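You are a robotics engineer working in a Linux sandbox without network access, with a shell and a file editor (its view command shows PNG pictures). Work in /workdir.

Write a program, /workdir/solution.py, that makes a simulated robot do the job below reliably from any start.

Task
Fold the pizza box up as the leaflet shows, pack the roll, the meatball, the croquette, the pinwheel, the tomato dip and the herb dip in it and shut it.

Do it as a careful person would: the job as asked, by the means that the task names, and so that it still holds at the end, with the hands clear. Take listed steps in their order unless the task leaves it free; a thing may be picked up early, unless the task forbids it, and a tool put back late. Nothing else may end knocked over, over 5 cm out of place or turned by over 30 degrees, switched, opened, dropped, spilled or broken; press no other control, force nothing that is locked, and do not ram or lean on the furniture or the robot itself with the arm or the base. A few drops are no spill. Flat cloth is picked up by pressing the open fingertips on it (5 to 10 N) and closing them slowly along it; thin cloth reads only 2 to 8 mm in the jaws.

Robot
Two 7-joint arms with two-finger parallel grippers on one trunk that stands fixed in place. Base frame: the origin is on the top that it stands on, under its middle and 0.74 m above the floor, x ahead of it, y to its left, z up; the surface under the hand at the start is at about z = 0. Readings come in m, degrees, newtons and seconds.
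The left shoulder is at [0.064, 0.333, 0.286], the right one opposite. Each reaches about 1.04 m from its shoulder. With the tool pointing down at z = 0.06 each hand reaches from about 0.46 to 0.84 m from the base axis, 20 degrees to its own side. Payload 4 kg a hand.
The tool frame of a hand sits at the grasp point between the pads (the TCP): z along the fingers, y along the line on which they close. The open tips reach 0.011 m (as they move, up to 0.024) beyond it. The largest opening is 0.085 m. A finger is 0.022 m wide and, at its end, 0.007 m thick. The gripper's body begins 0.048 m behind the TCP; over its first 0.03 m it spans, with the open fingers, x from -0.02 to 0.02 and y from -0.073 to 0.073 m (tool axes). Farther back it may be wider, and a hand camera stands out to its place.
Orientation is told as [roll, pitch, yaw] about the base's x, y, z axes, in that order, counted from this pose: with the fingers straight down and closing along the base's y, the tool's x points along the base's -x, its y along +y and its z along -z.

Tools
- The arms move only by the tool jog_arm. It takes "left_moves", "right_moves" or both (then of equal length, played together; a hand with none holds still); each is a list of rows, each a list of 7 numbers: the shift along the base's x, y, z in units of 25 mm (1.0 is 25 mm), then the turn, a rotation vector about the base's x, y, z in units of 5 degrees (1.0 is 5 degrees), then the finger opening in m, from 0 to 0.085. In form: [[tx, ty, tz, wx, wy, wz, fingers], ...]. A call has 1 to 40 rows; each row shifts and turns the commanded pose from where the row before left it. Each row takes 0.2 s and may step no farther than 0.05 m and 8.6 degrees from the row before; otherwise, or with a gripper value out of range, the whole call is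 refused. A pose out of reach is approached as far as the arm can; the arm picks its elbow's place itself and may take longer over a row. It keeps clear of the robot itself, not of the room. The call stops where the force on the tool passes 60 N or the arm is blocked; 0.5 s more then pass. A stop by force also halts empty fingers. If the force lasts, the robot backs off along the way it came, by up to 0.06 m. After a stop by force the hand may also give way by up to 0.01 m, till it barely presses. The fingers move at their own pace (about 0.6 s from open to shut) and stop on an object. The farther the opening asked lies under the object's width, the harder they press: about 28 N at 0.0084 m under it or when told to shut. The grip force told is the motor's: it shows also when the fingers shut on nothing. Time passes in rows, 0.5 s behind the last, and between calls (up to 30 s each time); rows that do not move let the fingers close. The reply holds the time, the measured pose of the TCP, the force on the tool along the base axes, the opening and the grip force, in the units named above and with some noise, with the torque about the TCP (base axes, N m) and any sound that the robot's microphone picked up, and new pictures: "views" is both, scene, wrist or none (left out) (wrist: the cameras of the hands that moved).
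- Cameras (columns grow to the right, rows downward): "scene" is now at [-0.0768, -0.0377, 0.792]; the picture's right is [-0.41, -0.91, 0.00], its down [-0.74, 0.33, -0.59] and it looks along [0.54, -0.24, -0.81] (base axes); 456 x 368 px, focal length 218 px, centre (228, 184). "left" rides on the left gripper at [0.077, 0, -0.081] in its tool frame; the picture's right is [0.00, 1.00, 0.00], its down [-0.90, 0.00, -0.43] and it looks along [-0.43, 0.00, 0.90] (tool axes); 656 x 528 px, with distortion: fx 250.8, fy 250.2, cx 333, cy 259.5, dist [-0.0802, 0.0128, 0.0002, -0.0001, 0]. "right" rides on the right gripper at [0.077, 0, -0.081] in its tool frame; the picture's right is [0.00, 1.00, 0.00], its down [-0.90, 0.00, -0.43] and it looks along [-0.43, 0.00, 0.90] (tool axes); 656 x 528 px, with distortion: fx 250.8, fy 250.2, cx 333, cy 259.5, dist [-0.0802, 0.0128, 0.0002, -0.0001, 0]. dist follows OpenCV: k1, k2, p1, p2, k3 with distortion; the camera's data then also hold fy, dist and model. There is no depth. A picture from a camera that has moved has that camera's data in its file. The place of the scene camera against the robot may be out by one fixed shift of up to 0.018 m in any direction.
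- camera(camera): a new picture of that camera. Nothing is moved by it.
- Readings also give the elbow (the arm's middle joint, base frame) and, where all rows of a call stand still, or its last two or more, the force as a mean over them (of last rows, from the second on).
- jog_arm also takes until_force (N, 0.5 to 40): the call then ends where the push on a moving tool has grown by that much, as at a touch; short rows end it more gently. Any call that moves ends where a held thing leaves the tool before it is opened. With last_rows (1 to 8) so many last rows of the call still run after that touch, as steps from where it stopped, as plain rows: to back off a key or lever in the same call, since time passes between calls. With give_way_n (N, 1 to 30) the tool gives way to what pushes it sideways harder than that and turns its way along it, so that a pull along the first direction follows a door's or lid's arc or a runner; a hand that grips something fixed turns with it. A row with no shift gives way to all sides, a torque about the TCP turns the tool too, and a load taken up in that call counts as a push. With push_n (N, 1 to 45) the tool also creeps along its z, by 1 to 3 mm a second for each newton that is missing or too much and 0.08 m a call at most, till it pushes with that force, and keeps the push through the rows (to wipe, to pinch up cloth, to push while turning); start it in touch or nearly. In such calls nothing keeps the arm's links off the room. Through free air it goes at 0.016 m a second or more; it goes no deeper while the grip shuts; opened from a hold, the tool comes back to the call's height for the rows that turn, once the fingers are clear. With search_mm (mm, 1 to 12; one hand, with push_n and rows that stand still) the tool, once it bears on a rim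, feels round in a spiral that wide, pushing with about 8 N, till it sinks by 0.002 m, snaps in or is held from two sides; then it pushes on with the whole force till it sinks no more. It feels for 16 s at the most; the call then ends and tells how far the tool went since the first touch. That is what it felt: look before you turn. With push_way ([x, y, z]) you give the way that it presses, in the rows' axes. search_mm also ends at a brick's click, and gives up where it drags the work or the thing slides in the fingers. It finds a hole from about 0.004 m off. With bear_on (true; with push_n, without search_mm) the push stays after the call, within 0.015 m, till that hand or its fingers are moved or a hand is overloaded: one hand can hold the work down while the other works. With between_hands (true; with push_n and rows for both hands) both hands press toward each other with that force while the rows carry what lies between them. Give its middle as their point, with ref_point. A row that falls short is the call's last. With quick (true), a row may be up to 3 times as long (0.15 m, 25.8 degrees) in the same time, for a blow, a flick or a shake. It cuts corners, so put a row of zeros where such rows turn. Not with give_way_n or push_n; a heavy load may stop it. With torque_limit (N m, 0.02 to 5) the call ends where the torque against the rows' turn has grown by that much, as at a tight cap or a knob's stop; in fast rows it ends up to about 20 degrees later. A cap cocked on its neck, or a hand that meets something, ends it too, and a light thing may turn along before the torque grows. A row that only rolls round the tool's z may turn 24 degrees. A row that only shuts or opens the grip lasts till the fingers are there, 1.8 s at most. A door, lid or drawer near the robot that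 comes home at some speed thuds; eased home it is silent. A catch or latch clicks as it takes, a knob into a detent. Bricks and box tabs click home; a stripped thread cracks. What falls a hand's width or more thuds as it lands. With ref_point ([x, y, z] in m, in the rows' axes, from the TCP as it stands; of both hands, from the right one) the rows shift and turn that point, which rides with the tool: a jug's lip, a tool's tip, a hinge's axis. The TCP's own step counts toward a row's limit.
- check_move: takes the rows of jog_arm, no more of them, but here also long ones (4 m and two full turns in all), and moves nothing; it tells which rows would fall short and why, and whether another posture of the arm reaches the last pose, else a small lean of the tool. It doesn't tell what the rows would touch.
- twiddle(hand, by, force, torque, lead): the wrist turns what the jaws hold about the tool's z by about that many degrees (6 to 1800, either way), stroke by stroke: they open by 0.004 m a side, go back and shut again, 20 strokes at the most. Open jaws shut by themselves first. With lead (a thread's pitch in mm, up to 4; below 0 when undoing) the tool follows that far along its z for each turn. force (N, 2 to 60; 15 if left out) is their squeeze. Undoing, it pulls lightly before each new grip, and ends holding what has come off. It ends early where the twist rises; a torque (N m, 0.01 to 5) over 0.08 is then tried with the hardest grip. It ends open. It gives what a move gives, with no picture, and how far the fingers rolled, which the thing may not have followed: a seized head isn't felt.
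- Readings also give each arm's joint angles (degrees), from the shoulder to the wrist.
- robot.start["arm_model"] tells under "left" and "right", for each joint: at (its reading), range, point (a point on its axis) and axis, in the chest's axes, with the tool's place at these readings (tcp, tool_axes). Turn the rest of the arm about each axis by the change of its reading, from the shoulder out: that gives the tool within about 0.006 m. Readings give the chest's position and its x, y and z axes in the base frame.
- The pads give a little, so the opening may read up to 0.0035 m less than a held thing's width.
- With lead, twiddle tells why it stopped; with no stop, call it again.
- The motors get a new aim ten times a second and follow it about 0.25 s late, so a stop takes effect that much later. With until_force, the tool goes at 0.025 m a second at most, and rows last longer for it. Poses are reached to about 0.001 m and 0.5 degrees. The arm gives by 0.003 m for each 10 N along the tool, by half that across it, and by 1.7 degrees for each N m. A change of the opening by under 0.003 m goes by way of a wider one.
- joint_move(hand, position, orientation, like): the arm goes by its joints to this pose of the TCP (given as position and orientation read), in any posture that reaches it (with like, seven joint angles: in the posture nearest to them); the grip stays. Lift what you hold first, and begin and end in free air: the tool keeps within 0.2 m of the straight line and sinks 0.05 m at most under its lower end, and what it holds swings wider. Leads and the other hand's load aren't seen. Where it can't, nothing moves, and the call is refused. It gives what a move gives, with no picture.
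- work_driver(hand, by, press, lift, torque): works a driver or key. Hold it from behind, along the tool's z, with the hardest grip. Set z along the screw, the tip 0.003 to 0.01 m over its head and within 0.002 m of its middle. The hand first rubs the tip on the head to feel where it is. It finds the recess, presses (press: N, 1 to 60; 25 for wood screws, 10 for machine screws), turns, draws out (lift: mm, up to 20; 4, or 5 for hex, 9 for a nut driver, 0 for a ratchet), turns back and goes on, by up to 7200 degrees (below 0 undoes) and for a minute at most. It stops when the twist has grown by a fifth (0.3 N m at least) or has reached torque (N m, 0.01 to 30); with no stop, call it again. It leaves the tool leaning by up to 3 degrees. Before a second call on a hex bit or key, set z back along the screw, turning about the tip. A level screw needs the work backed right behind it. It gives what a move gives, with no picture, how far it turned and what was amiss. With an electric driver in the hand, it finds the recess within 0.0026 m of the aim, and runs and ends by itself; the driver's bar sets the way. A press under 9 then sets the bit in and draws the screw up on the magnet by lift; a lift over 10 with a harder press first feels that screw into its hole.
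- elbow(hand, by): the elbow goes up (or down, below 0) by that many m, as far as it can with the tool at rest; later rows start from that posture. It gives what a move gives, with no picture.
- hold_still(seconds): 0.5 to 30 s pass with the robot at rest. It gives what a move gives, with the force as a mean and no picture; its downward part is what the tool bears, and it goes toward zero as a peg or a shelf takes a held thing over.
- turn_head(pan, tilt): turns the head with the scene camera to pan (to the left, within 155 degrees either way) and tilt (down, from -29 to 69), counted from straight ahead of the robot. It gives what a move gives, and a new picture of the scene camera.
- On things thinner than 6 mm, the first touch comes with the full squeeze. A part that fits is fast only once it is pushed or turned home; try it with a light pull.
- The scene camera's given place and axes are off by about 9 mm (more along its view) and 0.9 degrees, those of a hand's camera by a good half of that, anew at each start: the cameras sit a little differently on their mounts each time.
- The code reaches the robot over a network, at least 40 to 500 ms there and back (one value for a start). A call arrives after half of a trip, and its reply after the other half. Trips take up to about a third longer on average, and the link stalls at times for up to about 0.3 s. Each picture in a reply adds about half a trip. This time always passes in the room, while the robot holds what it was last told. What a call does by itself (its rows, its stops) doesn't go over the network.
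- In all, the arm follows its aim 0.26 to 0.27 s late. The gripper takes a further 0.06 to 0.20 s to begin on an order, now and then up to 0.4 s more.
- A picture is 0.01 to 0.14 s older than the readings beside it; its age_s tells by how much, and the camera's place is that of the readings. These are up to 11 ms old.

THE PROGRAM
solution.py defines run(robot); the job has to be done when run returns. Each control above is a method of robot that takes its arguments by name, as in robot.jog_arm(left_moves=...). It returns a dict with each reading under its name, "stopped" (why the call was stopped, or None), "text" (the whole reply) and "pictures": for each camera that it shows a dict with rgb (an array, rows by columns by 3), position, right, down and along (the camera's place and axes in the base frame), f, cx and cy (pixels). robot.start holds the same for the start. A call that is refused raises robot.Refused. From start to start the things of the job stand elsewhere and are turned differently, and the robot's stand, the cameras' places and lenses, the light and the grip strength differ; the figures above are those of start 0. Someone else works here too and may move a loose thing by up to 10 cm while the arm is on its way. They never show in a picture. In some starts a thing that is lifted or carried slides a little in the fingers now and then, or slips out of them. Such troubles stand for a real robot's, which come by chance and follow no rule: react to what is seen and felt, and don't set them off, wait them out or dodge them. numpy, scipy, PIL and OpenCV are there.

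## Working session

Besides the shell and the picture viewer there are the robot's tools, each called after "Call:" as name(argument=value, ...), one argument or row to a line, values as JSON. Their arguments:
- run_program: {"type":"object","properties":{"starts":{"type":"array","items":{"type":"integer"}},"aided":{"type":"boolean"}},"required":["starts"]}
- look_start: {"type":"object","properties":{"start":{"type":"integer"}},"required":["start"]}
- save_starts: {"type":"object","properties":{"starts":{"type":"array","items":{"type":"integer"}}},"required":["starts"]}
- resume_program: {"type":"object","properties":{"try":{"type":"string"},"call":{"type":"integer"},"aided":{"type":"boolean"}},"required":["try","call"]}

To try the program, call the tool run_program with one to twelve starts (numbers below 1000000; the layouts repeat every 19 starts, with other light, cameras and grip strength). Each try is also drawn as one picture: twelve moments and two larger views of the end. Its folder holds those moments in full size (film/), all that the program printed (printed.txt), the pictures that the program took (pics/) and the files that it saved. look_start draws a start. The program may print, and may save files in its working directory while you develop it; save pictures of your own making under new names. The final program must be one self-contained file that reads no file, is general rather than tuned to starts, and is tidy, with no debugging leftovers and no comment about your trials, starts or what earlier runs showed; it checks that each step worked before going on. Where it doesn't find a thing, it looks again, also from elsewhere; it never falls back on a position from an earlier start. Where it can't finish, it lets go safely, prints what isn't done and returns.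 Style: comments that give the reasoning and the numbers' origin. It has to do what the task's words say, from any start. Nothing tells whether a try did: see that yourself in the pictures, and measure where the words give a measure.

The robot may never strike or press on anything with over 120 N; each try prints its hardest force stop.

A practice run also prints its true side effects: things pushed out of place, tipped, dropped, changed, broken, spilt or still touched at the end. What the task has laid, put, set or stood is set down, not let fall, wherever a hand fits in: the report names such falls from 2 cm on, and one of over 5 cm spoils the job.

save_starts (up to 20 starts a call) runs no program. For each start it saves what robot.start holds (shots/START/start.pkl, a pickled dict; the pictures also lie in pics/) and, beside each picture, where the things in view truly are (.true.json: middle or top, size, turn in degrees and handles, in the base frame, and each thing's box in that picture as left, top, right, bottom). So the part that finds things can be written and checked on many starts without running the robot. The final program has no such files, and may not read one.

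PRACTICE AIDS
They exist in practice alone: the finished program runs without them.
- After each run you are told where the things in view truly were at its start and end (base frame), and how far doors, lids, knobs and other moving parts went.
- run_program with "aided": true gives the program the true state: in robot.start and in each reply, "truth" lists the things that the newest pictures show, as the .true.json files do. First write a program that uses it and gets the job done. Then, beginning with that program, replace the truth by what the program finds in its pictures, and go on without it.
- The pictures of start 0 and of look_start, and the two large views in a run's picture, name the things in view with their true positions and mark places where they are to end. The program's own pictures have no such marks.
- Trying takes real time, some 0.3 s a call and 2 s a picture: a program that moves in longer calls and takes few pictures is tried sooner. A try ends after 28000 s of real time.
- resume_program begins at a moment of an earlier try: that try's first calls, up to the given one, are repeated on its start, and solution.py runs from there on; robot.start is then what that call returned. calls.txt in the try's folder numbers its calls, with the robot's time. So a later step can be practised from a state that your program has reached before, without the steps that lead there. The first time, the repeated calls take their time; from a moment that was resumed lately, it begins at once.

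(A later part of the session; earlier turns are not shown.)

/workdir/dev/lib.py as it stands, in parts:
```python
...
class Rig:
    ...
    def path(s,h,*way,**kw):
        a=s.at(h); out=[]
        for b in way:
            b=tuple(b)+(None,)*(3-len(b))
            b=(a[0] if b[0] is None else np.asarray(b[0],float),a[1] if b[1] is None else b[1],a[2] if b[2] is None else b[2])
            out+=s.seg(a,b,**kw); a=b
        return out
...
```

Call:
run_program(
  starts=[300,301,302,303,304,305,306,307],
)

```text
start 300: the program ran to its end; ended at 1493 s after 768 calls; force stops 0; side effects: none; picture: runs/079_start300/film.png
truly, at the start (base frame, m): pizza box middle [0.23, -0.211, 0.002], turned 74.0 degrees; roll middle [0.228, -0.501, 0.019], turned 177.0 degrees; pizza box inside top [0.229, -0.211, 0.003], turned 74.0 degrees; meatball middle [0.23, -0.573, 0.019], turned 177.0 degrees; croquette middle [0.308, -0.498, 0.017], turned 177.0 degrees; pinwheel middle [0.31, -0.57, 0.014], turned 177.0 degrees; tomato dip middle [0.17, 0.015, 0.015], turned -39.0 degrees; herb dip middle [0.327, -0.024, 0.015], turned -41.0 degrees; pizza box right front ear middle [0.356, -0.126, 0.002], turned to 0.0 degrees (shut 90.0, open 0.0); baking tray middle [0.269, -0.536, 0.006], turned -88.0 degrees; pizza box inner wall middle [0.368, -0.25, 0.002], turned to 0.0 degrees (shut 90.0, open 0.0); pin wheel middle [0.3, 0.11, 0.006], turned -79.0 degrees; pizza box wall top middle [0.346, -0.244, 0.002], turned to -0.0 degrees (shut 90.0, open 0.0); pizza box right side middle [0.262, -0.099, 0.002], turned to 0.0 degrees (shut 90.0, open 0.0); pizza box front wall middle [0.323, -0.238, 0.002], turned to -0.0 degrees (shut 90.0, open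 0.0); pizza box leaflet middle [0.054, -0.686, 0.133], turned 91.0 degrees
truly, at the end (base frame, m): pizza box middle [0.351, -0.018, 0.002], turned -174.0 degrees; pizza box inside top [0.351, -0.02, 0.003], turned -174.0 degrees; pizza box wall top middle [0.344, 0.055, 0.041], turned to 94.9 degrees (shut 90.0, open 0.0); pizza box lid middle [0.351, -0.023, 0.038], turned to 92.1 degrees (shut 90.0, open 0.0); pizza box inner wall middle [0.344, 0.051, 0.021], turned to 84.1 degrees (shut 90.0, open 0.0); pizza box front wall middle [0.343, 0.058, 0.022], turned to 89.3 degrees (shut 90.0, open 0.0); pizza box lid flap middle [0.345, 0.045, 0.019], turned to 97.3 degrees (shut 90.0, open 0.0); pizza box right lid wing middle [0.259, -0.03, 0.023], turned to 87.2 degrees (shut 90.0, open 0.0); pizza box left lid wing middle [0.443, -0.012, 0.023], turned to 87.2 degrees (shut 90.0, open 0.0); pizza box right side middle [0.255, -0.028, 0.022], turned to 89.8 degrees (shut 90.0, open 0.0); pizza box left side middle [0.447, -0.009, 0.022], turned to 89.7 degrees (shut 90.0, open 0.0); pin wheel middle [0.3, 0.11, 0.006], turned -79.0 degrees; pizza box back wall middle [0.358, -0.094, 0.022], turned to 90.6 degrees (shut 90.0, open 0.0); pizza box right back ear middle [0.285, -0.098, 0.021], turned to 90.3 degrees (shut 90.0, open 0.0); pin wheel middle [0.21, 0.11, 0.006], turned -57.0 degrees; pin wheel middle [0.3, 0.2, 0.006], turned -90.0 degrees
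truly, parts that move: pizza box right front ear turns from 90 (shut) to 0 (open) degrees: 0 at the start, -74.3 to 171.8 on the way, 89.5 at the end; pizza box inner wall turns from 90 (shut) to 0 (open) degrees: 0 at the start, -1.5 to 109.5 on the way, 84.1 at the end; pizza box wall top turns from 90 (shut) to 0 (open) degrees: -0 at the start, -0 to 98.5 on the way, 94.9 at the end; pizza box right side turns from 90 (shut) to 0 (open) degrees: 0 at the start, -0.1 to 159.4 on the way, 89.8 at the end; pizza box front wall turns from 90 (shut) to 0 (open) degrees: -0 at the start, -0.1 to 90.8 on the way, 89.3 at the end; pizza box left front ear turns from 90 (shut) to 0 (open) degrees: 0 at the start, -76.3 to 170.5 on the way, 89.5 at the end; pizza box left side turns from 90 (shut) to 0 (open) degrees: 0 at the start, 0 to 160.1 on the way, 89.7 at the end; pizza box right back ear turns from 90 (shut) to 0 (open) degrees: 0 at the start, -74.3 to 171.9 on the way, 90.3 at the end

start 301: the program ran to its end; ended at 1785 s after 821 calls; force stops 0; side effects: none; picture: runs/079_start301/film.png
truly, at the start (base frame, m): pizza box middle [0.23, 0.364, 0.002], turned -92.0 degrees; roll middle [0.124, 0.724, 0.019], turned 132.0 degrees; pizza box inside top [0.232, 0.364, 0.003], turned -92.0 degrees; meatball middle [0.075, 0.671, 0.019], turned 132.0 degrees; croquette middle [0.183, 0.669, 0.017], turned 132.0 degrees; pinwheel middle [0.134, 0.616, 0.014], turned 132.0 degrees; tomato dip middle [0.089, 0.146, 0.015], turned -128.0 degrees; herb dip middle [0.365, 0.163, 0.015], turned -24.0 degrees; pin wheel middle [0.28, -0.01, 0.006], turned 145.0 degrees; pin wheel middle [0.28, -0.1, 0.006], turned 134.0 degrees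; pin wheel middle [0.19, -0.01, 0.006], turned 123.0 degrees; pizza box right back ear middle [0.322, 0.244, 0.002], turned to 0.0 degrees (shut 90.0, open 0.0); pizza box right lid wing middle [0.417, 0.25, 0.002], turned to 0.0 degrees (shut 90.0, open 0.0); baking tray middle [0.129, 0.67, 0.006], turned -133.0 degrees; pin wheel middle [0.19, -0.1, 0.006], turned 112.0 degrees; pizza box right side middle [0.226, 0.247, 0.002], turned to 0.0 degrees (shut 90.0, open 0.0)
truly, at the end (base frame, m): pizza box inside top [0.446, 0.137, 0.003], turned 43.0 degrees; pizza box wall top middle [0.498, 0.082, 0.042], turned to 89.8 degrees (shut 90.0, open 0.0); pizza box lid middle [0.444, 0.139, 0.038], turned to 92.2 degrees (shut 90.0, open 0.0); pizza box inner wall middle [0.495, 0.085, 0.022], turned to 89.1 degrees (shut 90.0, open 0.0); pizza box front wall middle [0.5, 0.08, 0.022], turned to 89.2 degrees (shut 90.0, open 0.0); pizza box right lid wing middle [0.513, 0.201, 0.023], turned to 87.2 degrees (shut 90.0, open 0.0); pizza box left lid wing middle [0.378, 0.074, 0.023], turned to 87.3 degrees (shut 90.0, open 0.0); pizza box right side middle [0.518, 0.202, 0.022], turned to 89.5 degrees (shut 90.0, open 0.0); pizza box left side middle [0.377, 0.069, 0.022], turned to 90.1 degrees (shut 90.0, open 0.0); pizza box back wall middle [0.395, 0.191, 0.022], turned to 90.6 degrees (shut 90.0, open 0.0); pin wheel middle [0.28, -0.01, 0.006], turned 145.0 degrees; pin wheel middle [0.28, -0.1, 0.006], turned 134.0 degrees; pin wheel middle [0.19, -0.01, 0.006], turned 123.0 degrees; dough docker leaflet middle [0.499, -0.26, 0.133], turned -90.0 degrees; pin wheel middle [0.19, -0.1, 0.006], turned 112.0 degrees; pin wheel middle [0.1, -0.01, 0.006], turned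 101.0 degrees
truly, parts that move: pizza box right back ear turns from 90 (shut) to 0 (open) degrees: 0 at the start, -75.3 to 172 on the way, 91.2 at the end; pizza box right lid wing turns from 90 (shut) to 0 (open) degrees: 0 at the start, 0 to 100 on the way, 87.2 at the end; pizza box right side turns from 90 (shut) to 0 (open) degrees: 0 at the start, 0 to 159.8 on the way, 89.5 at the end; pizza box left front ear turns from 90 (shut) to 0 (open) degrees: 0 at the start, -76.2 to 171.2 on the way, 89.5 at the end; pizza box left back ear turns from 90 (shut) to 0 (open) degrees: 0 at the start, -76.1 to 172 on the way, 91.2 at the end; pizza box back wall turns from 90 (shut) to 0 (open) degrees: -0 at the start, -0.5 to 90.7 on the way, 90.6 at the end; pizza box left lid wing turns from 90 (shut) to 0 (open) degrees: 0 at the start, 0 to 97.5 on the way, 87.3 at the end; pizza box lid turns from 90 (shut) to 0 (open) degrees: 0 at the start, -0.2 to 92.2 on the way, 92.2 at the end

start 302: the program ran to its end; ended at 1711 s after 813 calls; force stops 0; side effects: none; picture: runs/079_start302/film.png
truly, at the start (base frame, m): pizza box middle [0.24, -0.305, 0.002], turned 121.0 degrees; roll middle [0.349, -0.678, 0.019], turned -20.0 degrees; pizza box inside top [0.239, -0.306, 0.003], turned 121.0 degrees; meatball middle [0.367, -0.609, 0.019], turned -20.0 degrees; croquette middle [0.271, -0.658, 0.017], turned -20.0 degrees; pinwheel middle [0.29, -0.588, 0.014], turned -20.0 degrees; tomato dip middle [0.362, -0.007, 0.015], turned 10.0 degrees; herb dip middle [0.12, -0.059, 0.015], turned 151.0 degrees; pizza box leaflet middle [-0.071, -0.66, 0.133], turned 105.0 degrees; baking tray middle [0.319, -0.633, 0.006],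 turned 75.0 degrees; pizza box left lid wing middle [0.131, -0.495, 0.002], turned to 0.0 degrees (shut 90.0, open 0.0); pizza box left back ear middle [0.217, -0.454, 0.002], turned to 0.0 degrees (shut 90.0, open 0.0); pizza box inner wall middle [0.363, -0.232, 0.002], turned to 0.0 degrees (shut 90.0, open 0.0); pizza box wall top middle [0.343, -0.243, 0.002], turned to -0.0 degrees (shut 90.0, open 0.0); pizza box right front ear middle [0.265, -0.155, 0.002], turned to 0.0 degrees (shut 90.0, open 0.0); pizza box front wall middle [0.323, -0.255, 0.002], turned to -0.0 degrees (shut 90.0, open 0.0)
truly, at the end (base frame, m): pizza box middle [0.364, -0.018, 0.002], turned -171.0 degrees; pizza box inside top [0.364, -0.02, 0.003], turned -171.0 degrees; pizza box wall top middle [0.352, 0.055, 0.041], turned to 94.9 degrees (shut 90.0, open 0.0); pizza box lid middle [0.364, -0.023, 0.038], turned to 92.2 degrees (shut 90.0, open 0.0); pizza box inner wall middle [0.353, 0.051, 0.021], turned to 84.1 degrees (shut 90.0, open 0.0); pizza box front wall middle [0.352, 0.058, 0.022], turned to 89.3 degrees (shut 90.0, open 0.0); pizza box left lid wing middle [0.456, -0.006, 0.023], turned to 87.2 degrees (shut 90.0, open 0.0); pizza box right lid wing middle [0.273, -0.035, 0.023], turned to 87.2 degrees (shut 90.0, open 0.0); pizza box left side middle [0.459, -0.003, 0.022], turned to 90.0 degrees (shut 90.0, open 0.0); pizza box right side middle [0.268, -0.033, 0.022], turned to 89.9 degrees (shut 90.0, open 0.0); pizza box back wall middle [0.376, -0.093, 0.022], turned to 90.6 degrees (shut 90.0, open 0.0); pin wheel middle [0.3, 0.11, 0.006], turned -79.0 degrees; pin wheel middle [0.12, 0.11, 0.006], turned -35.0 degrees; pin wheel middle [0.21, 0.11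, 0.006], turned -57.0 degrees; pin wheel middle [0.3, 0.2, 0.006], turned -90.0 degrees; pin wheel middle [0.12, 0.2, 0.006], turned -46.0 degrees
truly, parts that move: pizza box left lid wing turns from 90 (shut) to 0 (open) degrees: 0 at the start, 0 to 92.8 on the way, 87.2 at the end; pizza box left back ear turns from 90 (shut) to 0 (open) degrees: 0 at the start, -78.9 to 172 on the way, 90.3 at the end; pizza box inner wall turns from 90 (shut) to 0 (open) degrees: 0 at the start, -1.4 to 108.9 on the way, 84.1 at the end; pizza box wall top turns from 90 (shut) to 0 (open) degrees: -0 at the start, -0 to 99 on the way, 94.9 at the end; pizza box right front ear turns from 90 (shut) to 0 (open) degrees: 0 at the start, -78.1 to 172 on the way, 89.5 at the end; pizza box front wall turns from 90 (shut) to 0 (open) degrees: -0 at the start, -0.1 to 90.9 on the way, 89.3 at the end; pizza box left side turns from 90 (shut) to 0 (open) degrees: 0 at the start, 0 to 161 on the way, 90 at the end; pizza box left front ear turns from 90 (shut) to 0 (open) degrees: 0 at the start, -78.9 to 171 on the way, 89.5 at the end

start 303: the program ran to its end; ended at 1694 s after 852 calls; force stops 0; side effects: none; picture: runs/079_start303/film.png
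truly, at the start (base frame, m): pizza box middle [0.215, -0.147, 0.002], turned -71.0 degrees; roll middle [0.181, 0.205, 0.019], turned -102.0 degrees; pizza box inside top [0.217, -0.146, 0.003], turned -71.0 degrees; meatball middle [0.252, 0.197, 0.019], turned -102.0 degrees; croquette middle [0.19, 0.285, 0.017], turned -102.0 degrees; pinwheel middle [0.261, 0.276, 0.014], turned -102.0 degrees; tomato dip middle [0.295, -0.363, 0.015], turned 159.0 degrees; herb dip middle [0.192, -0.42, 0.015], turned 108.0 degrees; pizza box leaflet middle [0.468, 0.262, 0.133], turned -80.0 degrees; pizza box right lid wing middle [0.431, -0.186, 0.002], turned to 0.0 degrees (shut 90.0, open 0.0); pizza box right back ear middle [0.344, -0.226, 0.002], turned to 0.0 degrees (shut 90.0, open 0.0); pizza box lid middle [0.393, -0.086, 0.002], turned to 0.0 degrees (shut 90.0, open 0.0); pizza box lid flap middle [0.476, -0.057, 0.002], turned to 0.0 degrees (shut 90.0, open 0.0); pizza box left lid wing middle [0.361, 0.016, 0.002], turned to 0.0 degrees (shut 90.0, open 0.0); pizza box back wall middle [0.307, -0.115, 0.002], turned to -0.0 degrees (shut 90.0, open 0.0); pizza box right side middle [0.253, -0.257, 0.002], turned to 0.0 degrees (shut 90.0, open 0.0)
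truly, at the end (base frame, m): pizza box middle [0.469, -0.162, 0.002], turned 139.0 degrees; pizza box inside top [0.468, -0.164, 0.003], turned 139.0 degrees; pizza box wall top middle [0.518, -0.107, 0.042], turned to 84.4 degrees (shut 90.0, open 0.0); pizza box lid middle [0.466, -0.166, 0.038], turned to 92.1 degrees (shut 90.0, open 0.0); pizza box inner wall middle [0.515, -0.11, 0.023], turned to 94.5 degrees (shut 90.0, open 0.0); pizza box front wall middle [0.52, -0.105, 0.022], turned to 89.3 degrees (shut 90.0, open 0.0); pizza box lid flap middle [0.511, -0.114, 0.019], turned to 97.4 degrees (shut 90.0, open 0.0); pizza box right lid wing middle [0.398, -0.103, 0.023], turned to 87.3 degrees (shut 90.0, open 0.0); pizza box left lid wing middle [0.537, -0.226, 0.023], turned to 87.2 degrees (shut 90.0, open 0.0); pizza box right side middle [0.397, -0.099, 0.022], turned to 90.0 degrees (shut 90.0, open 0.0); pizza box left side middle [0.542, -0.226, 0.022], turned to 89.6 degrees (shut 90.0, open 0.0); pizza box back wall middle [0.419, -0.22, 0.022], turned to 90.6 degrees (shut 90.0, open 0.0); pizza box leaflet middle [0.468, 0.262, 0.133], turned -80.0 degrees; baking tray middle [0.221, 0.241, 0.006], turned -7.0 degrees
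truly, parts that move: pizza box right lid wing turns from 90 (shut) to 0 (open) degrees: 0 at the start, 0 to 97.2 on the way, 87.3 at the end; pizza box right back ear turns from 90 (shut) to 0 (open) degrees: 0 at the start, -78.4 to 172 on the way, 90.8 at the end; pizza box lid turns from 90 (shut) to 0 (open) degrees: 0 at the start, -0.2 to 92.1 on the way, 92.1 at the end; pizza box lid flap turns from 90 (shut) to 0 (open) degrees: 0 at the start, 0 to 172 on the way, 97.4 at the end; pizza box left lid wing turns from 90 (shut) to 0 (open) degrees: 0 at the start, 0 to 89.5 on the way, 87.2 at the end; pizza box back wall turns from 90 (shut) to 0 (open) degrees: -0 at the start, -0.2 to 90.7 on the way, 90.6 at the end; pizza box right side turns from 90 (shut) to 0 (open) degrees: 0 at the start, 0 to 160.6 on the way, 90 at the end; pizza box left back ear turns from 90 (shut) to 0 (open) degrees: 0 at the start, -75.9 to 172 on the way, 90.1 at the end

start 304: the program ran to its end; ended at 1639 s after 808 calls; force stops 0; side effects: none; picture: runs/079_start304/film.png
truly, at the start (base frame, m): pizza box middle [0.235, -0.25, 0.002], turned 81.0 degrees; roll middle [0.266, -0.54, 0.019], turned 39.0 degrees; pizza box inside top [0.233, -0.25, 0.003], turned 81.0 degrees; meatball middle [0.216, -0.488, 0.019], turned 39.0 degrees; croquette middle [0.208, -0.596, 0.017], turned 39.0 degrees; pinwheel middle [0.158, -0.544, 0.014], turned 39.0 degrees; tomato dip middle [0.379, -0.023, 0.015], turned 41.0 degrees; herb dip middle [0.228, -0.03, 0.015], turned -113.0 degrees; baking tray middle [0.212, -0.542, 0.006], turned 134.0 degrees; pizza box leaflet middle [-0.082, -0.623, 0.133], turned 100.0 degrees; pizza box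 right front ear middle [0.35, -0.15, 0.002], turned to 0.0 degrees (shut 90.0, open 0.0); pin wheel middle [0.3, 0.11, 0.006], turned -79.0 degrees; pizza box inner wall middle [0.376, -0.272, 0.002], turned to 0.0 degrees (shut 90.0, open 0.0); pizza box right side middle [0.253, -0.135, 0.002], turned to 0.0 degrees (shut 90.0, open 0.0); pizza box wall top middle [0.354, -0.269, 0.002], turned to -0.0 degrees (shut 90.0, open 0.0); pin wheel middle [0.3, 0.2, 0.006], turned -90.0 degrees
truly, at the end (base frame, m): pizza box inside top [0.36, -0.04, 0.003], turned 169.0 degrees; pizza box wall top middle [0.375, 0.034, 0.041], turned to 94.9 degrees (shut 90.0, open 0.0); pizza box lid middle [0.36, -0.043, 0.038], turned to 92.2 degrees (shut 90.0, open 0.0); pizza box inner wall middle [0.374, 0.03, 0.021], turned to 84.1 degrees (shut 90.0, open 0.0); pizza box front wall middle [0.376, 0.037, 0.022], turned to 89.3 degrees (shut 90.0, open 0.0); pizza box lid flap middle [0.373, 0.025, 0.019], turned to 96.0 degrees (shut 90.0, open 0.0); pizza box left lid wing middle [0.451, -0.059, 0.023], turned to 87.2 degrees (shut 90.0, open 0.0); pizza box right lid wing middle [0.269, -0.022, 0.023], turned to 87.2 degrees (shut 90.0, open 0.0); pizza box left side middle [0.455, -0.057, 0.022], turned to 89.8 degrees (shut 90.0, open 0.0); pizza box right side middle [0.266, -0.019, 0.022], turned to 89.8 degrees (shut 90.0, open 0.0); pizza box back wall middle [0.346, -0.113, 0.022], turned to 90.5 degrees (shut 90.0, open 0.0); pin wheel middle [0.3, 0.11, 0.006], turned -79.0 degrees; pin wheel middle [0.21, 0.11, 0.006], turned -57.0 degrees; pin wheel middle [0.3, 0.2, 0.006], turned -90.0 degrees; pin wheel middle [0.21, 0.2, 0.006], turned -68.0 degrees;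 pin wheel middle [0.12, 0.11, 0.006], turned -35.0 degrees
truly, parts that move: pizza box right front ear turns from 90 (shut) to 0 (open) degrees: 0 at the start, -75.5 to 172 on the way, 89.5 at the end; pizza box inner wall turns from 90 (shut) to 0 (open) degrees: 0 at the start, -1.4 to 108.9 on the way, 84.1 at the end; pizza box right side turns from 90 (shut) to 0 (open) degrees: 0 at the start, -0.1 to 159.8 on the way, 89.8 at the end; pizza box wall top turns from 90 (shut) to 0 (open) degrees: -0 at the start, -0 to 98.6 on the way, 94.9 at the end; pizza box left front ear turns from 90 (shut) to 0 (open) degrees: 0 at the start, -77.1 to 172 on the way, 89.5 at the end; pizza box left side turns from 90 (shut) to 0 (open) degrees: 0 at the start, 0 to 160.3 on the way, 89.8 at the end; pizza box front wall turns from 90 (shut) to 0 (open) degrees: -0 at the start, -0.1 to 90.8 on the way, 89.3 at the end; pizza box right back ear turns from 90 (shut) to 0 (open) degrees: 0 at the start, -75.5 to 172 on the way, 90.9 at the end

start 305: the program ran to its end; ended at 1806 s after 850 calls; force stops 0; side effects: none; picture: runs/079_start305/film.png
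truly, at the start (base frame, m): pizza box middle [0.264, -0.312, 0.002], turned 75.0 degrees; roll middle [0.336, -0.582, 0.019], turned 101.0 degrees; pizza box inside top [0.263, -0.312, 0.003], turned 75.0 degrees; meatball middle [0.267, -0.601, 0.019], turned 101.0 degrees; croquette middle [0.358, -0.658, 0.017], turned 101.0 degrees; pinwheel middle [0.289, -0.678, 0.014], turned 101.0 degrees; tomato dip middle [0.368, -0.029, 0.015], turned 97.0 degrees; herb dip middle [0.261, -0.094, 0.015], turned -43.0 degrees; pizza box leaflet middle [0.043, -0.694, 0.133], turned 102.0 degrees; baking tray middle [0.312, -0.63, 0.006], turned -164.0 degrees; pin wheel middle [0.3, 0.11, 0.006], turned -79.0 degrees; pizza box right front ear middle [0.389, -0.225, 0.002], turned to 0.0 degrees (shut 90.0, open 0.0)
truly, at the end (base frame, m): pizza box inside top [0.344, -0.013, 0.003], turned -173.0 degrees; pizza box wall top middle [0.334, 0.062, 0.042], turned to 88.1 degrees (shut 90.0, open 0.0); pizza box lid middle [0.344, -0.016, 0.038], turned to 92.1 degrees (shut 90.0, open 0.0); pizza box inner wall middle [0.335, 0.058, 0.022], turned to 90.9 degrees (shut 90.0, open 0.0); pizza box front wall middle [0.334, 0.065, 0.022], turned to 89.2 degrees (shut 90.0, open 0.0); pizza box lid flap middle [0.336, 0.052, 0.019], turned to 96.9 degrees (shut 90.0, open 0.0); pizza box right lid wing middle [0.252, -0.026, 0.023], turned to 87.2 degrees (shut 90.0, open 0.0); pizza box left lid wing middle [0.436, -0.002, 0.023], turned to 87.2 degrees (shut 90.0, open 0.0); pizza box right side middle [0.248, -0.024, 0.022], turned to 89.4 degrees (shut 90.0, open 0.0); pizza box left side middle [0.44, 0.001, 0.022], turned to 89.4 degrees (shut 90.0, open 0.0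); pin wheel middle [0.3, 0.11, 0.006], turned -79.0 degrees; pizza box back wall middle [0.353, -0.087, 0.022], turned to 90.6 degrees (shut 90.0, open 0.0); pin wheel middle [0.21, 0.11, 0.006], turned -57.0 degrees; pin wheel middle [0.3, 0.2, 0.006], turned -90.0 degrees; pin wheel middle [0.21, 0.2, 0.006], turned -68.0 degrees; pin wheel middle [0.12, 0.11, 0.006], turned -35.0 degrees
truly, parts that move: pizza box right front ear turns from 90 (shut) to 0 (open) degrees: 0 at the start, -76.2 to 172 on the way, 89.5 at the end; pizza box left front ear turns from 90 (shut) to 0 (open) degrees: 0 at the start, -78.9 to 172 on the way, 89.5 at the end; pizza box front wall turns from 90 (shut) to 0 (open) degrees: -0 at the start, -0.1 to 90.8 on the way, 89.2 at the end; pizza box wall top turns from 90 (shut) to 0 (open) degrees: -0 at the start, -0 to 99.1 on the way, 88.1 at the end; pizza box inner wall turns from 90 (shut) to 0 (open) degrees: 0 at the start, -1.4 to 108.6 on the way, 90.9 at the end; pizza box left side turns from 90 (shut) to 0 (open) degrees: 0 at the start, 0 to 161 on the way, 89.4 at the end; pizza box right side turns from 90 (shut) to 0 (open) degrees: 0 at the start, -0.1 to 159.9 on the way, 89.4 at the end; pizza box right back ear turns from 90 (shut) to 0 (open) degrees: 0 at the start, -76.1 to 172 on the way, 91.1 at the end
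Trying again: a wing came down on the wall

start 306: the program ran to its end; ended at 1623 s after 831 calls; force stops 0; side effects: none; picture: runs/079_start306/film.png
truly, at the start (base frame, m): pizza box middle [0.213, -0.285, 0.002], turned 90.0 degrees; roll middle [0.28, -0.537, 0.019], turned 58.0 degrees; pizza box inside top [0.212, -0.285, 0.003], turned 90.0 degrees; meatball middle [0.216, -0.504, 0.019], turned 58.0 degrees; croquette middle [0.243, -0.608, 0.017], turned 58.0 degrees; pinwheel middle [0.179, -0.575, 0.014], turned 58.0 degrees; tomato dip middle [0.261, 0.013, 0.015], turned 116.0 degrees; herb dip middle [0.225, -0.075, 0.015], turned -49.0 degrees; pizza box leaflet middle [-0.082, -0.653, 0.133], turned 90.0 degrees; baking tray middle [0.229, -0.556, 0.006], turned 153.0 degrees; pizza box left side middle [0.214, -0.401, 0.002], turned to 0.0 degrees (shut 90.0, open 0.0); pizza box left back ear middle [0.118, -0.401, 0.002], turned to 0.0 degrees (shut 90.0, open 0.0); pin wheel middle [0.3, 0.11, 0.006], turned -79.0 degrees; pizza box right front ear middle [0.312, -0.168, 0.002], turned to 0.0 degrees (shut 90.0, open 0.0); pizza box left front ear middle [0.312, -0.401, 0.002], turned to 0.0 degrees (shut 90.0, open 0.0); pizza box left lid wing middle [0.023, -0.392, 0.002], turned to 0.0 degrees (shut 90.0, open 0.0)
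truly, at the end (base frame, m): pizza box inside top [0.36, -0.05, 0.003], turned 163.0 degrees; pizza box wall top middle [0.382, 0.021, 0.042], turned to 87.3 degrees (shut 90.0, open 0.0); pizza box lid middle [0.359, -0.053, 0.038], turned to 92.1 degrees (shut 90.0, open 0.0); pizza box inner wall middle [0.381, 0.018, 0.022], turned to 91.6 degrees (shut 90.0, open 0.0); pizza box front wall middle [0.383, 0.025, 0.022], turned to 89.2 degrees (shut 90.0, open 0.0); pizza box lid flap middle [0.379, 0.013, 0.019], turned to 96.3 degrees (shut 90.0, open 0.0); pizza box left lid wing middle [0.448, -0.079, 0.023], turned to 87.2 degrees (shut 90.0, open 0.0); pizza box right lid wing middle [0.271, -0.024, 0.023], turned to 87.2 degrees (shut 90.0, open 0.0); pizza box left side middle [0.453, -0.077, 0.022], turned to 89.8 degrees (shut 90.0, open 0.0); pizza box right side middle [0.268, -0.02, 0.022], turned to 89.9 degrees (shut 90.0, open 0.0); pizza box back wall middle [0.338, -0.122, 0.022], turned to 90.6 degrees (shut 90.0, open 0.0); pin wheel middle [0.3, 0.11, 0.006], turned -79.0 degrees; pin wheel middle [0.21, 0.11, 0.006], turned -57.0 degrees; pin wheel middle [0.3, 0.2, 0.006], turned -90.0 degrees; pin wheel middle [0.21, 0.2, 0.006], turned -68.0 degrees; pin wheel middle [0.12, 0.11, 0.006], turned -35.0 degrees
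truly, parts that move: pizza box left side turns from 90 (shut) to 0 (open) degrees: 0 at the start, 0 to 160.3 on the way, 89.8 at the end; pizza box left back ear turns from 90 (shut) to 0 (open) degrees: 0 at the start, -77.4 to 171.5 on the way, 90.1 at the end; pizza box right front ear turns from 90 (shut) to 0 (open) degrees: 0 at the start, -76.1 to 170.2 on the way, 89.5 at the end; pizza box left front ear turns from 90 (shut) to 0 (open) degrees: 0 at the start, -77.4 to 171.6 on the way, 89.5 at the end; pizza box left lid wing turns from 90 (shut) to 0 (open) degrees: 0 at the start, 0 to 91.4 on the way, 87.2 at the end; pizza box wall top turns from 90 (shut) to 0 (open) degrees: -0 at the start, -0 to 99.1 on the way, 87.3 at the end; pizza box inner wall turns from 90 (shut) to 0 (open) degrees: 0 at the start, -1.4 to 109.1 on the way, 91.6 at the end; pizza box front wall turns from 90 (shut) to 0 (open) degrees: -0 at the start, -0.1 to 91.1 on the way, 89.2 at the end

start 307: the program ran to its end; ended at 1646 s after 808 calls; force stops 0; side effects: none; picture: runs/079_start307/film.png
truly, at the start (base frame, m): pizza box middle [0.247, -0.353, 0.002], turned 76.0 degrees; roll middle [0.279, -0.558, 0.019], turned 66.0 degrees; pizza box inside top [0.245, -0.353, 0.003], turned 76.0 degrees; meatball middle [0.211, -0.535, 0.019], turned 66.0 degrees; croquette middle [0.253, -0.634, 0.017], turned 66.0 degrees; pinwheel middle [0.185, -0.61, 0.014], turned 66.0 degrees; tomato dip middle [0.343, -0.105, 0.015], turned 113.0 degrees; herb dip middle [0.139, -0.047, 0.015], turned -104.0 degrees; pizza box leaflet middle [-0.035, -0.736, 0.133], turned 74.0 degrees; baking tray middle [0.232, -0.584, 0.006], turned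 161.0 degrees; pin wheel middle [0.3, 0.06, 0.006], turned -79.0 degrees; pizza box right front ear middle [0.37, -0.264, 0.002], turned to 0.0 degrees (shut 90.0, open 0.0); pizza box left front ear middle [0.314, -0.49, 0.002], turned to 0.0 degrees (shut 90.0, open 0.0); pizza box left side middle [0.219, -0.466, 0.002], turned to 0.0 degrees (shut 90.0, open 0.0); pin wheel middle [0.3, 0.15, 0.006], turned -90.0 degrees
truly, at the end (base frame, m): pizza box inside top [0.379, -0.086, 0.003], turned 141.0 degrees; pizza box wall top middle [0.426, -0.027, 0.042], turned to 84.8 degrees (shut 90.0, open 0.0); pizza box lid middle [0.377, -0.088, 0.038], turned to 92.2 degrees (shut 90.0, open 0.0); pizza box inner wall middle [0.423, -0.03, 0.023], turned to 94.2 degrees (shut 90.0, open 0.0); pizza box front wall middle [0.428, -0.024, 0.022], turned to 89.3 degrees (shut 90.0, open 0.0); pizza box lid flap middle [0.42, -0.035, 0.019], turned to 98.2 degrees (shut 90.0, open 0.0); pizza box right lid wing middle [0.306, -0.028, 0.023], turned to 87.3 degrees (shut 90.0, open 0.0); pizza box left lid wing middle [0.45, -0.144, 0.023], turned to 87.2 degrees (shut 90.0, open 0.0); pizza box right side middle [0.304, -0.024, 0.022], turned to 90.1 degrees (shut 90.0, open 0.0); pizza box left side middle [0.455, -0.145, 0.022], turned to 89.8 degrees (shut 90.0, open 0.0); pizza box back wall middle [0.332, -0.144, 0.022], turned to 90.6 degrees (shut 90.0, open 0.0); pin wheel middle [0.3, 0.06, 0.006], turned -79.0 degrees; pin wheel middle [0.21, 0.06, 0.006], turned -57.0 degrees; pin wheel middle [0.3, 0.15, 0.006], turned -90.0 degrees; pin wheel middle [0.21, 0.15, 0.006], turned -68.0 degrees; wheel spacer middle [0.325, 0.24, 0.005], turned -90.0 degrees
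truly, parts that move: pizza box right front ear turns from 90 (shut) to 0 (open) degrees: 0 at the start, -78.9 to 172 on the way, 89.5 at the end; pizza box left front ear turns from 90 (shut) to 0 (open) degrees: 0 at the start, -78.1 to 172 on the way, 89.5 at the end; pizza box left side turns from 90 (shut) to 0 (open) degrees: 0 at the start, 0 to 160.5 on the way, 89.8 at the end; pizza box front wall turns from 90 (shut) to 0 (open) degrees: -0 at the start, -0.1 to 91.3 on the way, 89.3 at the end; pizza box wall top turns from 90 (shut) to 0 (open) degrees: -0 at the start, -0 to 99.1 on the way, 84.8 at the end; pizza box inner wall turns from 90 (shut) to 0 (open) degrees: 0 at the start, -1.4 to 109 on the way, 94.2 at the end; pizza box right side turns from 90 (shut) to 0 (open) degrees: 0 at the start, 0 to 161.1 on the way, 90.1 at the end; pizza box left back ear turns from 90 (shut) to 0 (open) degrees: 0 at the start, -78.1 to 172 on the way, 90.3 at the end
```

View /workdir/runs/079_start305/film.png

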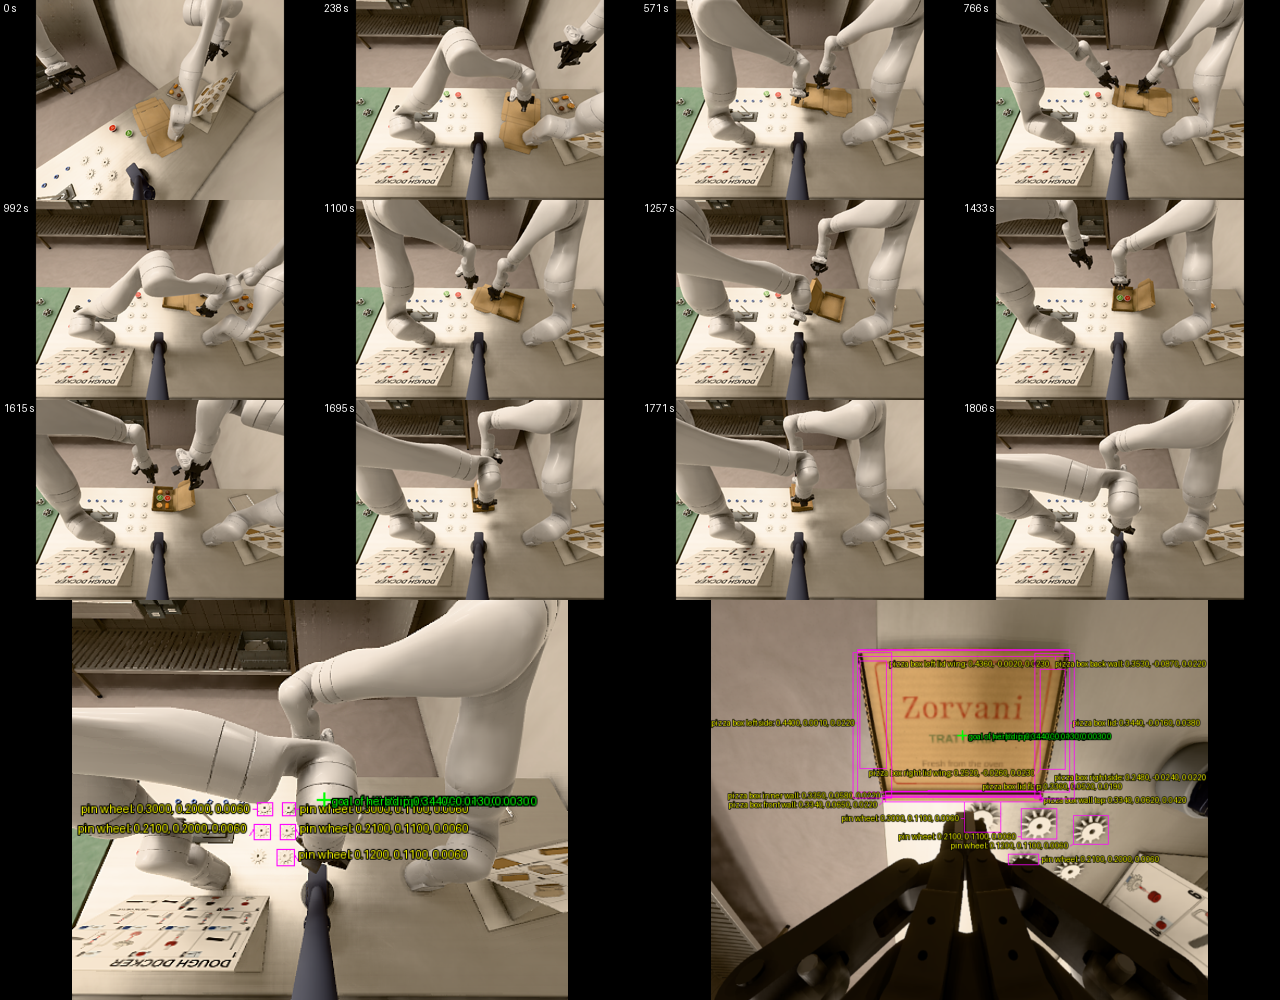

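```bash
cd /workdir && for s in 300 301 302 303 304 305 306 307; do echo "== $s"; cat runs/079_start$s/printed.txt; ls runs/079_start$s/pics | wc -l; done; ls runs/079_start300; ls runs/079_start300/pics | tail -40; df -h /workdir | tail -1
```

```text
== 300
476
== 301
500
== 302
506
== 303
534
== 304
500
== 305
Trying again: a wing came down on the wall
512
== 306
518
== 307
500
calls.txt
film
film.png
pics
printed.txt
solution.py
727_right.json
727_right.png
728_scene.json
728_scene.png
738_left.json
738_left.png
739_right.json
739_right.png
740_scene.json
740_scene.png
748_left.json
748_left.png
749_right.json
749_right.png
750_scene.json
750_scene.png
758_left.json
758_left.png
759_right.json
759_right.png
760_scene.json
760_scene.png
775_left.json
775_left.png
776_right.json
776_right.png
777_scene.json
777_scene.png
781_left.json
781_left.png
782_right.json
782_right.png
783_scene.json
783_scene.png
794_left.json
794_left.png
795_right.json
795_right.png
796_scene.json
796_scene.png
/dev/vda        252G   11G   71G  14% /
```

```bash
cd /workdir && cat > mont.py <<'EOF'
import sys, glob, os, re
import numpy as np, cv2
run = sys.argv[1]
tiles = []
for d in sorted(glob.glob(f"runs/{run}_start*")):
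    pics = sorted(p for p in glob.glob(d + "/pics/*.png") if "scene" not in p)
    # the last wrist picture in which the green dip is large: the check of the packed box
    best = None
    for p in pics[-40:]:
        im = cv2.imread(p); hsv = cv2.cvtColor(im, cv2.COLOR_BGR2HSV)
        g = ((hsv[..., 0] > 35) & (hsv[..., 0] < 80) & (hsv[..., 1] > 110) & (hsv[..., 2] > 50))
        if g.sum() > 250:
            ys, xs = np.nonzero(g)
            best = best or []
            best.append((p, g.sum(), xs.mean(), ys.mean()))
    print(d, [(os.path.basename(b[0]), b[1]) for b in best[-7:]])
    k = int(sys.argv[2]) if len(sys.argv) > 2 else -1
    p = best[k][0]
    a = cv2.imread(p); b = cv2.imread(pics[-1]); c = cv2.imread(pics[-2])
    cv2.putText(a, d[-3:] + " " + os.path.basename(p), (10, 30), 0, 1, (0, 255, 255), 2)
    tiles.append(np.hstack([cv2.resize(x, (400, 322), interpolation=cv2.INTER_AREA) for x in (a, c, b)]))
while len(tiles) % 2: tiles.append(np.zeros_like(tiles[0]))
h = len(tiles) // 2
cv2.imwrite(f"m_{run}.png", np.hstack([np.vstack(tiles[:h]), np.vstack(tiles[h:])]))
EOF
python3 mont.py 079
```

```text
runs/079_start300 [('708_right.png', np.int64(1644)), ('726_left.png', np.int64(806)), ('727_right.png', np.int64(3413)), ('738_left.png', np.int64(996)), ('748_left.png', np.int64(1065)), ('781_left.png', np.int64(329)), ('794_left.png', np.int64(411))]
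runs/079_start301 [('757_left.png', np.int64(3118)), ('758_right.png', np.int64(575)), ('776_left.png', np.int64(4477)), ('777_right.png', np.int64(500)), ('789_left.png', np.int64(496)), ('790_right.png', np.int64(921)), ('800_right.png', np.int64(1347))]
runs/079_start302 [('692_left.png', np.int64(908)), ('711_right.png', np.int64(3286)), ('730_right.png', np.int64(633)), ('749_right.png', np.int64(2218)), ('768_right.png', np.int64(4074)), ('780_left.png', np.int64(891)), ('790_left.png', np.int64(1068))]
runs/079_start303 [('754_right.png', np.int64(4556)), ('765_right.png', np.int64(409)), ('772_right.png', np.int64(4268)), ('790_right.png', np.int64(1158)), ('809_right.png', np.int64(294)), ('822_right.png', np.int64(392)), ('831_left.png', np.int64(267))]
runs/079_start304 [('711_right.png', np.int64(2583)), ('729_right.png', np.int64(785)), ('748_right.png', np.int64(1895)), ('767_right.png', np.int64(1750)), ('779_left.png', np.int64(919)), ('780_right.png', np.int64(1278)), ('789_left.png', np.int64(1320))]
runs/079_start305 [('763_left.png', np.int64(668)), ('764_right.png', np.int64(338)), ('775_left.png', np.int64(840)), ('776_right.png', np.int64(565)), ('784_left.png', np.int64(1393)), ('820_left.png', np.int64(857)), ('828_left.png', np.int64(1407))]
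runs/079_start306 [('737_right.png', np.int64(973)), ('754_left.png', np.int64(726)), ('755_right.png', np.int64(900)), ('772_left.png', np.int64(404)), ('792_right.png', np.int64(3553)), ('804_left.png', np.int64(1000)), ('813_left.png', np.int64(1240))]
runs/079_start307 [('690_right.png', np.int64(1799)), ('698_right.png', np.int64(5516)), ('715_right.png', np.int64(550)), ('730_right.png', np.int64(841)), ('765_right.png', np.int64(3511)), ('779_left.png', np.int64(990)), ('789_left.png', np.int64(1282))]
```

View /workdir/m_079.png

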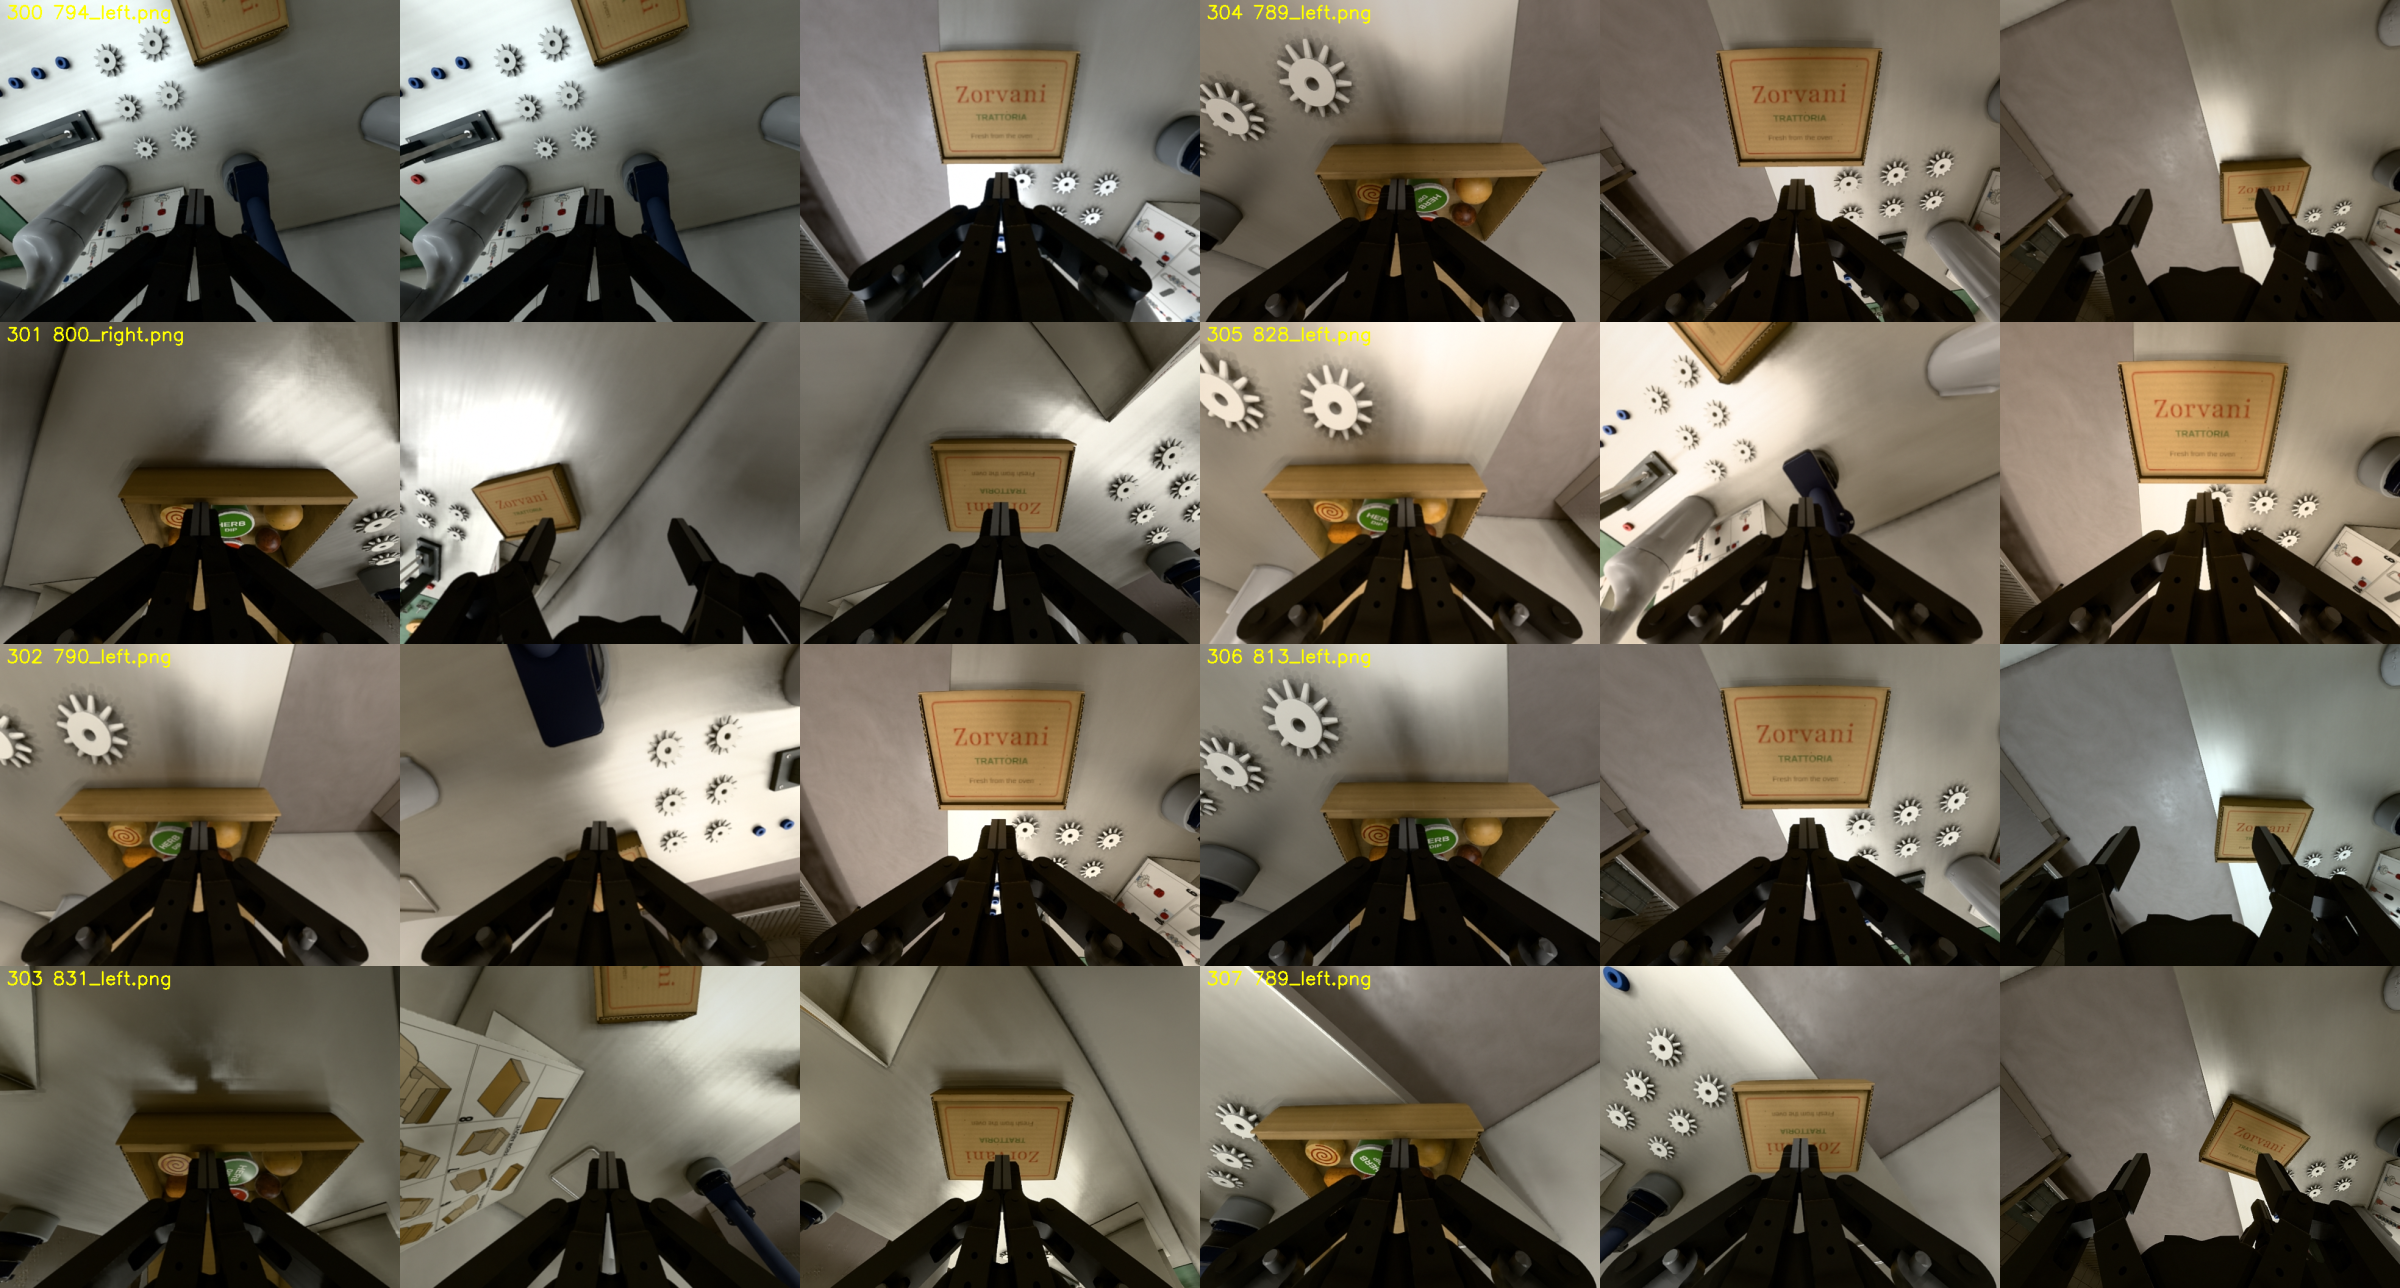

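```bash
cd /workdir && cat > mont.py <<'EOF'
import sys, glob, os, re
import numpy as np, cv2
run = sys.argv[1]
tiles = []
for d in sorted(glob.glob(f"runs/{run}_start*")):
    pics = sorted((p for p in glob.glob(d + "/pics/*.png") if "scene" not in p), key=lambda p: int(os.path.basename(p).split("_")[0]))
    best = []
    for p in pics[-40:]:
        im = cv2.imread(p); hsv = cv2.cvtColor(im, cv2.COLOR_BGR2HSV)
        g = ((hsv[..., 0] > 30) & (hsv[..., 0] < 80) & (hsv[..., 1] > 110) & (hsv[..., 2] > 40))
        best.append((p, g.sum()))
    import json
    # the last picture taken from high over the open box
    high = [(p, n) for p, n in best if n > 200 and json.load(open(p[:-4] + ".json"))["position"][2] > 0.17]
    films = sorted(glob.glob(d + "/film/*"))
    scenes = sorted((p for p in glob.glob(d + "/pics/*scene.png")), key=lambda p: int(os.path.basename(p).split("_")[0]))
    def red(p):
        hsv = cv2.cvtColor(cv2.imread(p), cv2.COLOR_BGR2HSV)
        return (((hsv[..., 0] < 7) | (hsv[..., 0] > 172)) & (hsv[..., 1] > 190) & (hsv[..., 2] > 50)).sum()
    high = [(p, n) for p, n in high if red(p) > 300]
    p = max(high[-3:], key=lambda t: t[1] + red(t[0]))[0]
    a = cv2.imread(p)
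    cv2.putText(a, d[-3:] + " " + os.path.basename(p), (10, 30), 0, 1, (0, 255, 255), 2)
    tiles.append(cv2.resize(a, (492, 396), interpolation=cv2.INTER_AREA))
while len(tiles) % 4: tiles.append(np.zeros_like(tiles[0]))
cv2.imwrite(f"m_{run}.png", np.vstack([np.hstack(tiles[i:i + 4]) for i in range(0, len(tiles), 4)]))
EOF
python3 mont.py 079
```

```text
(no output)
```

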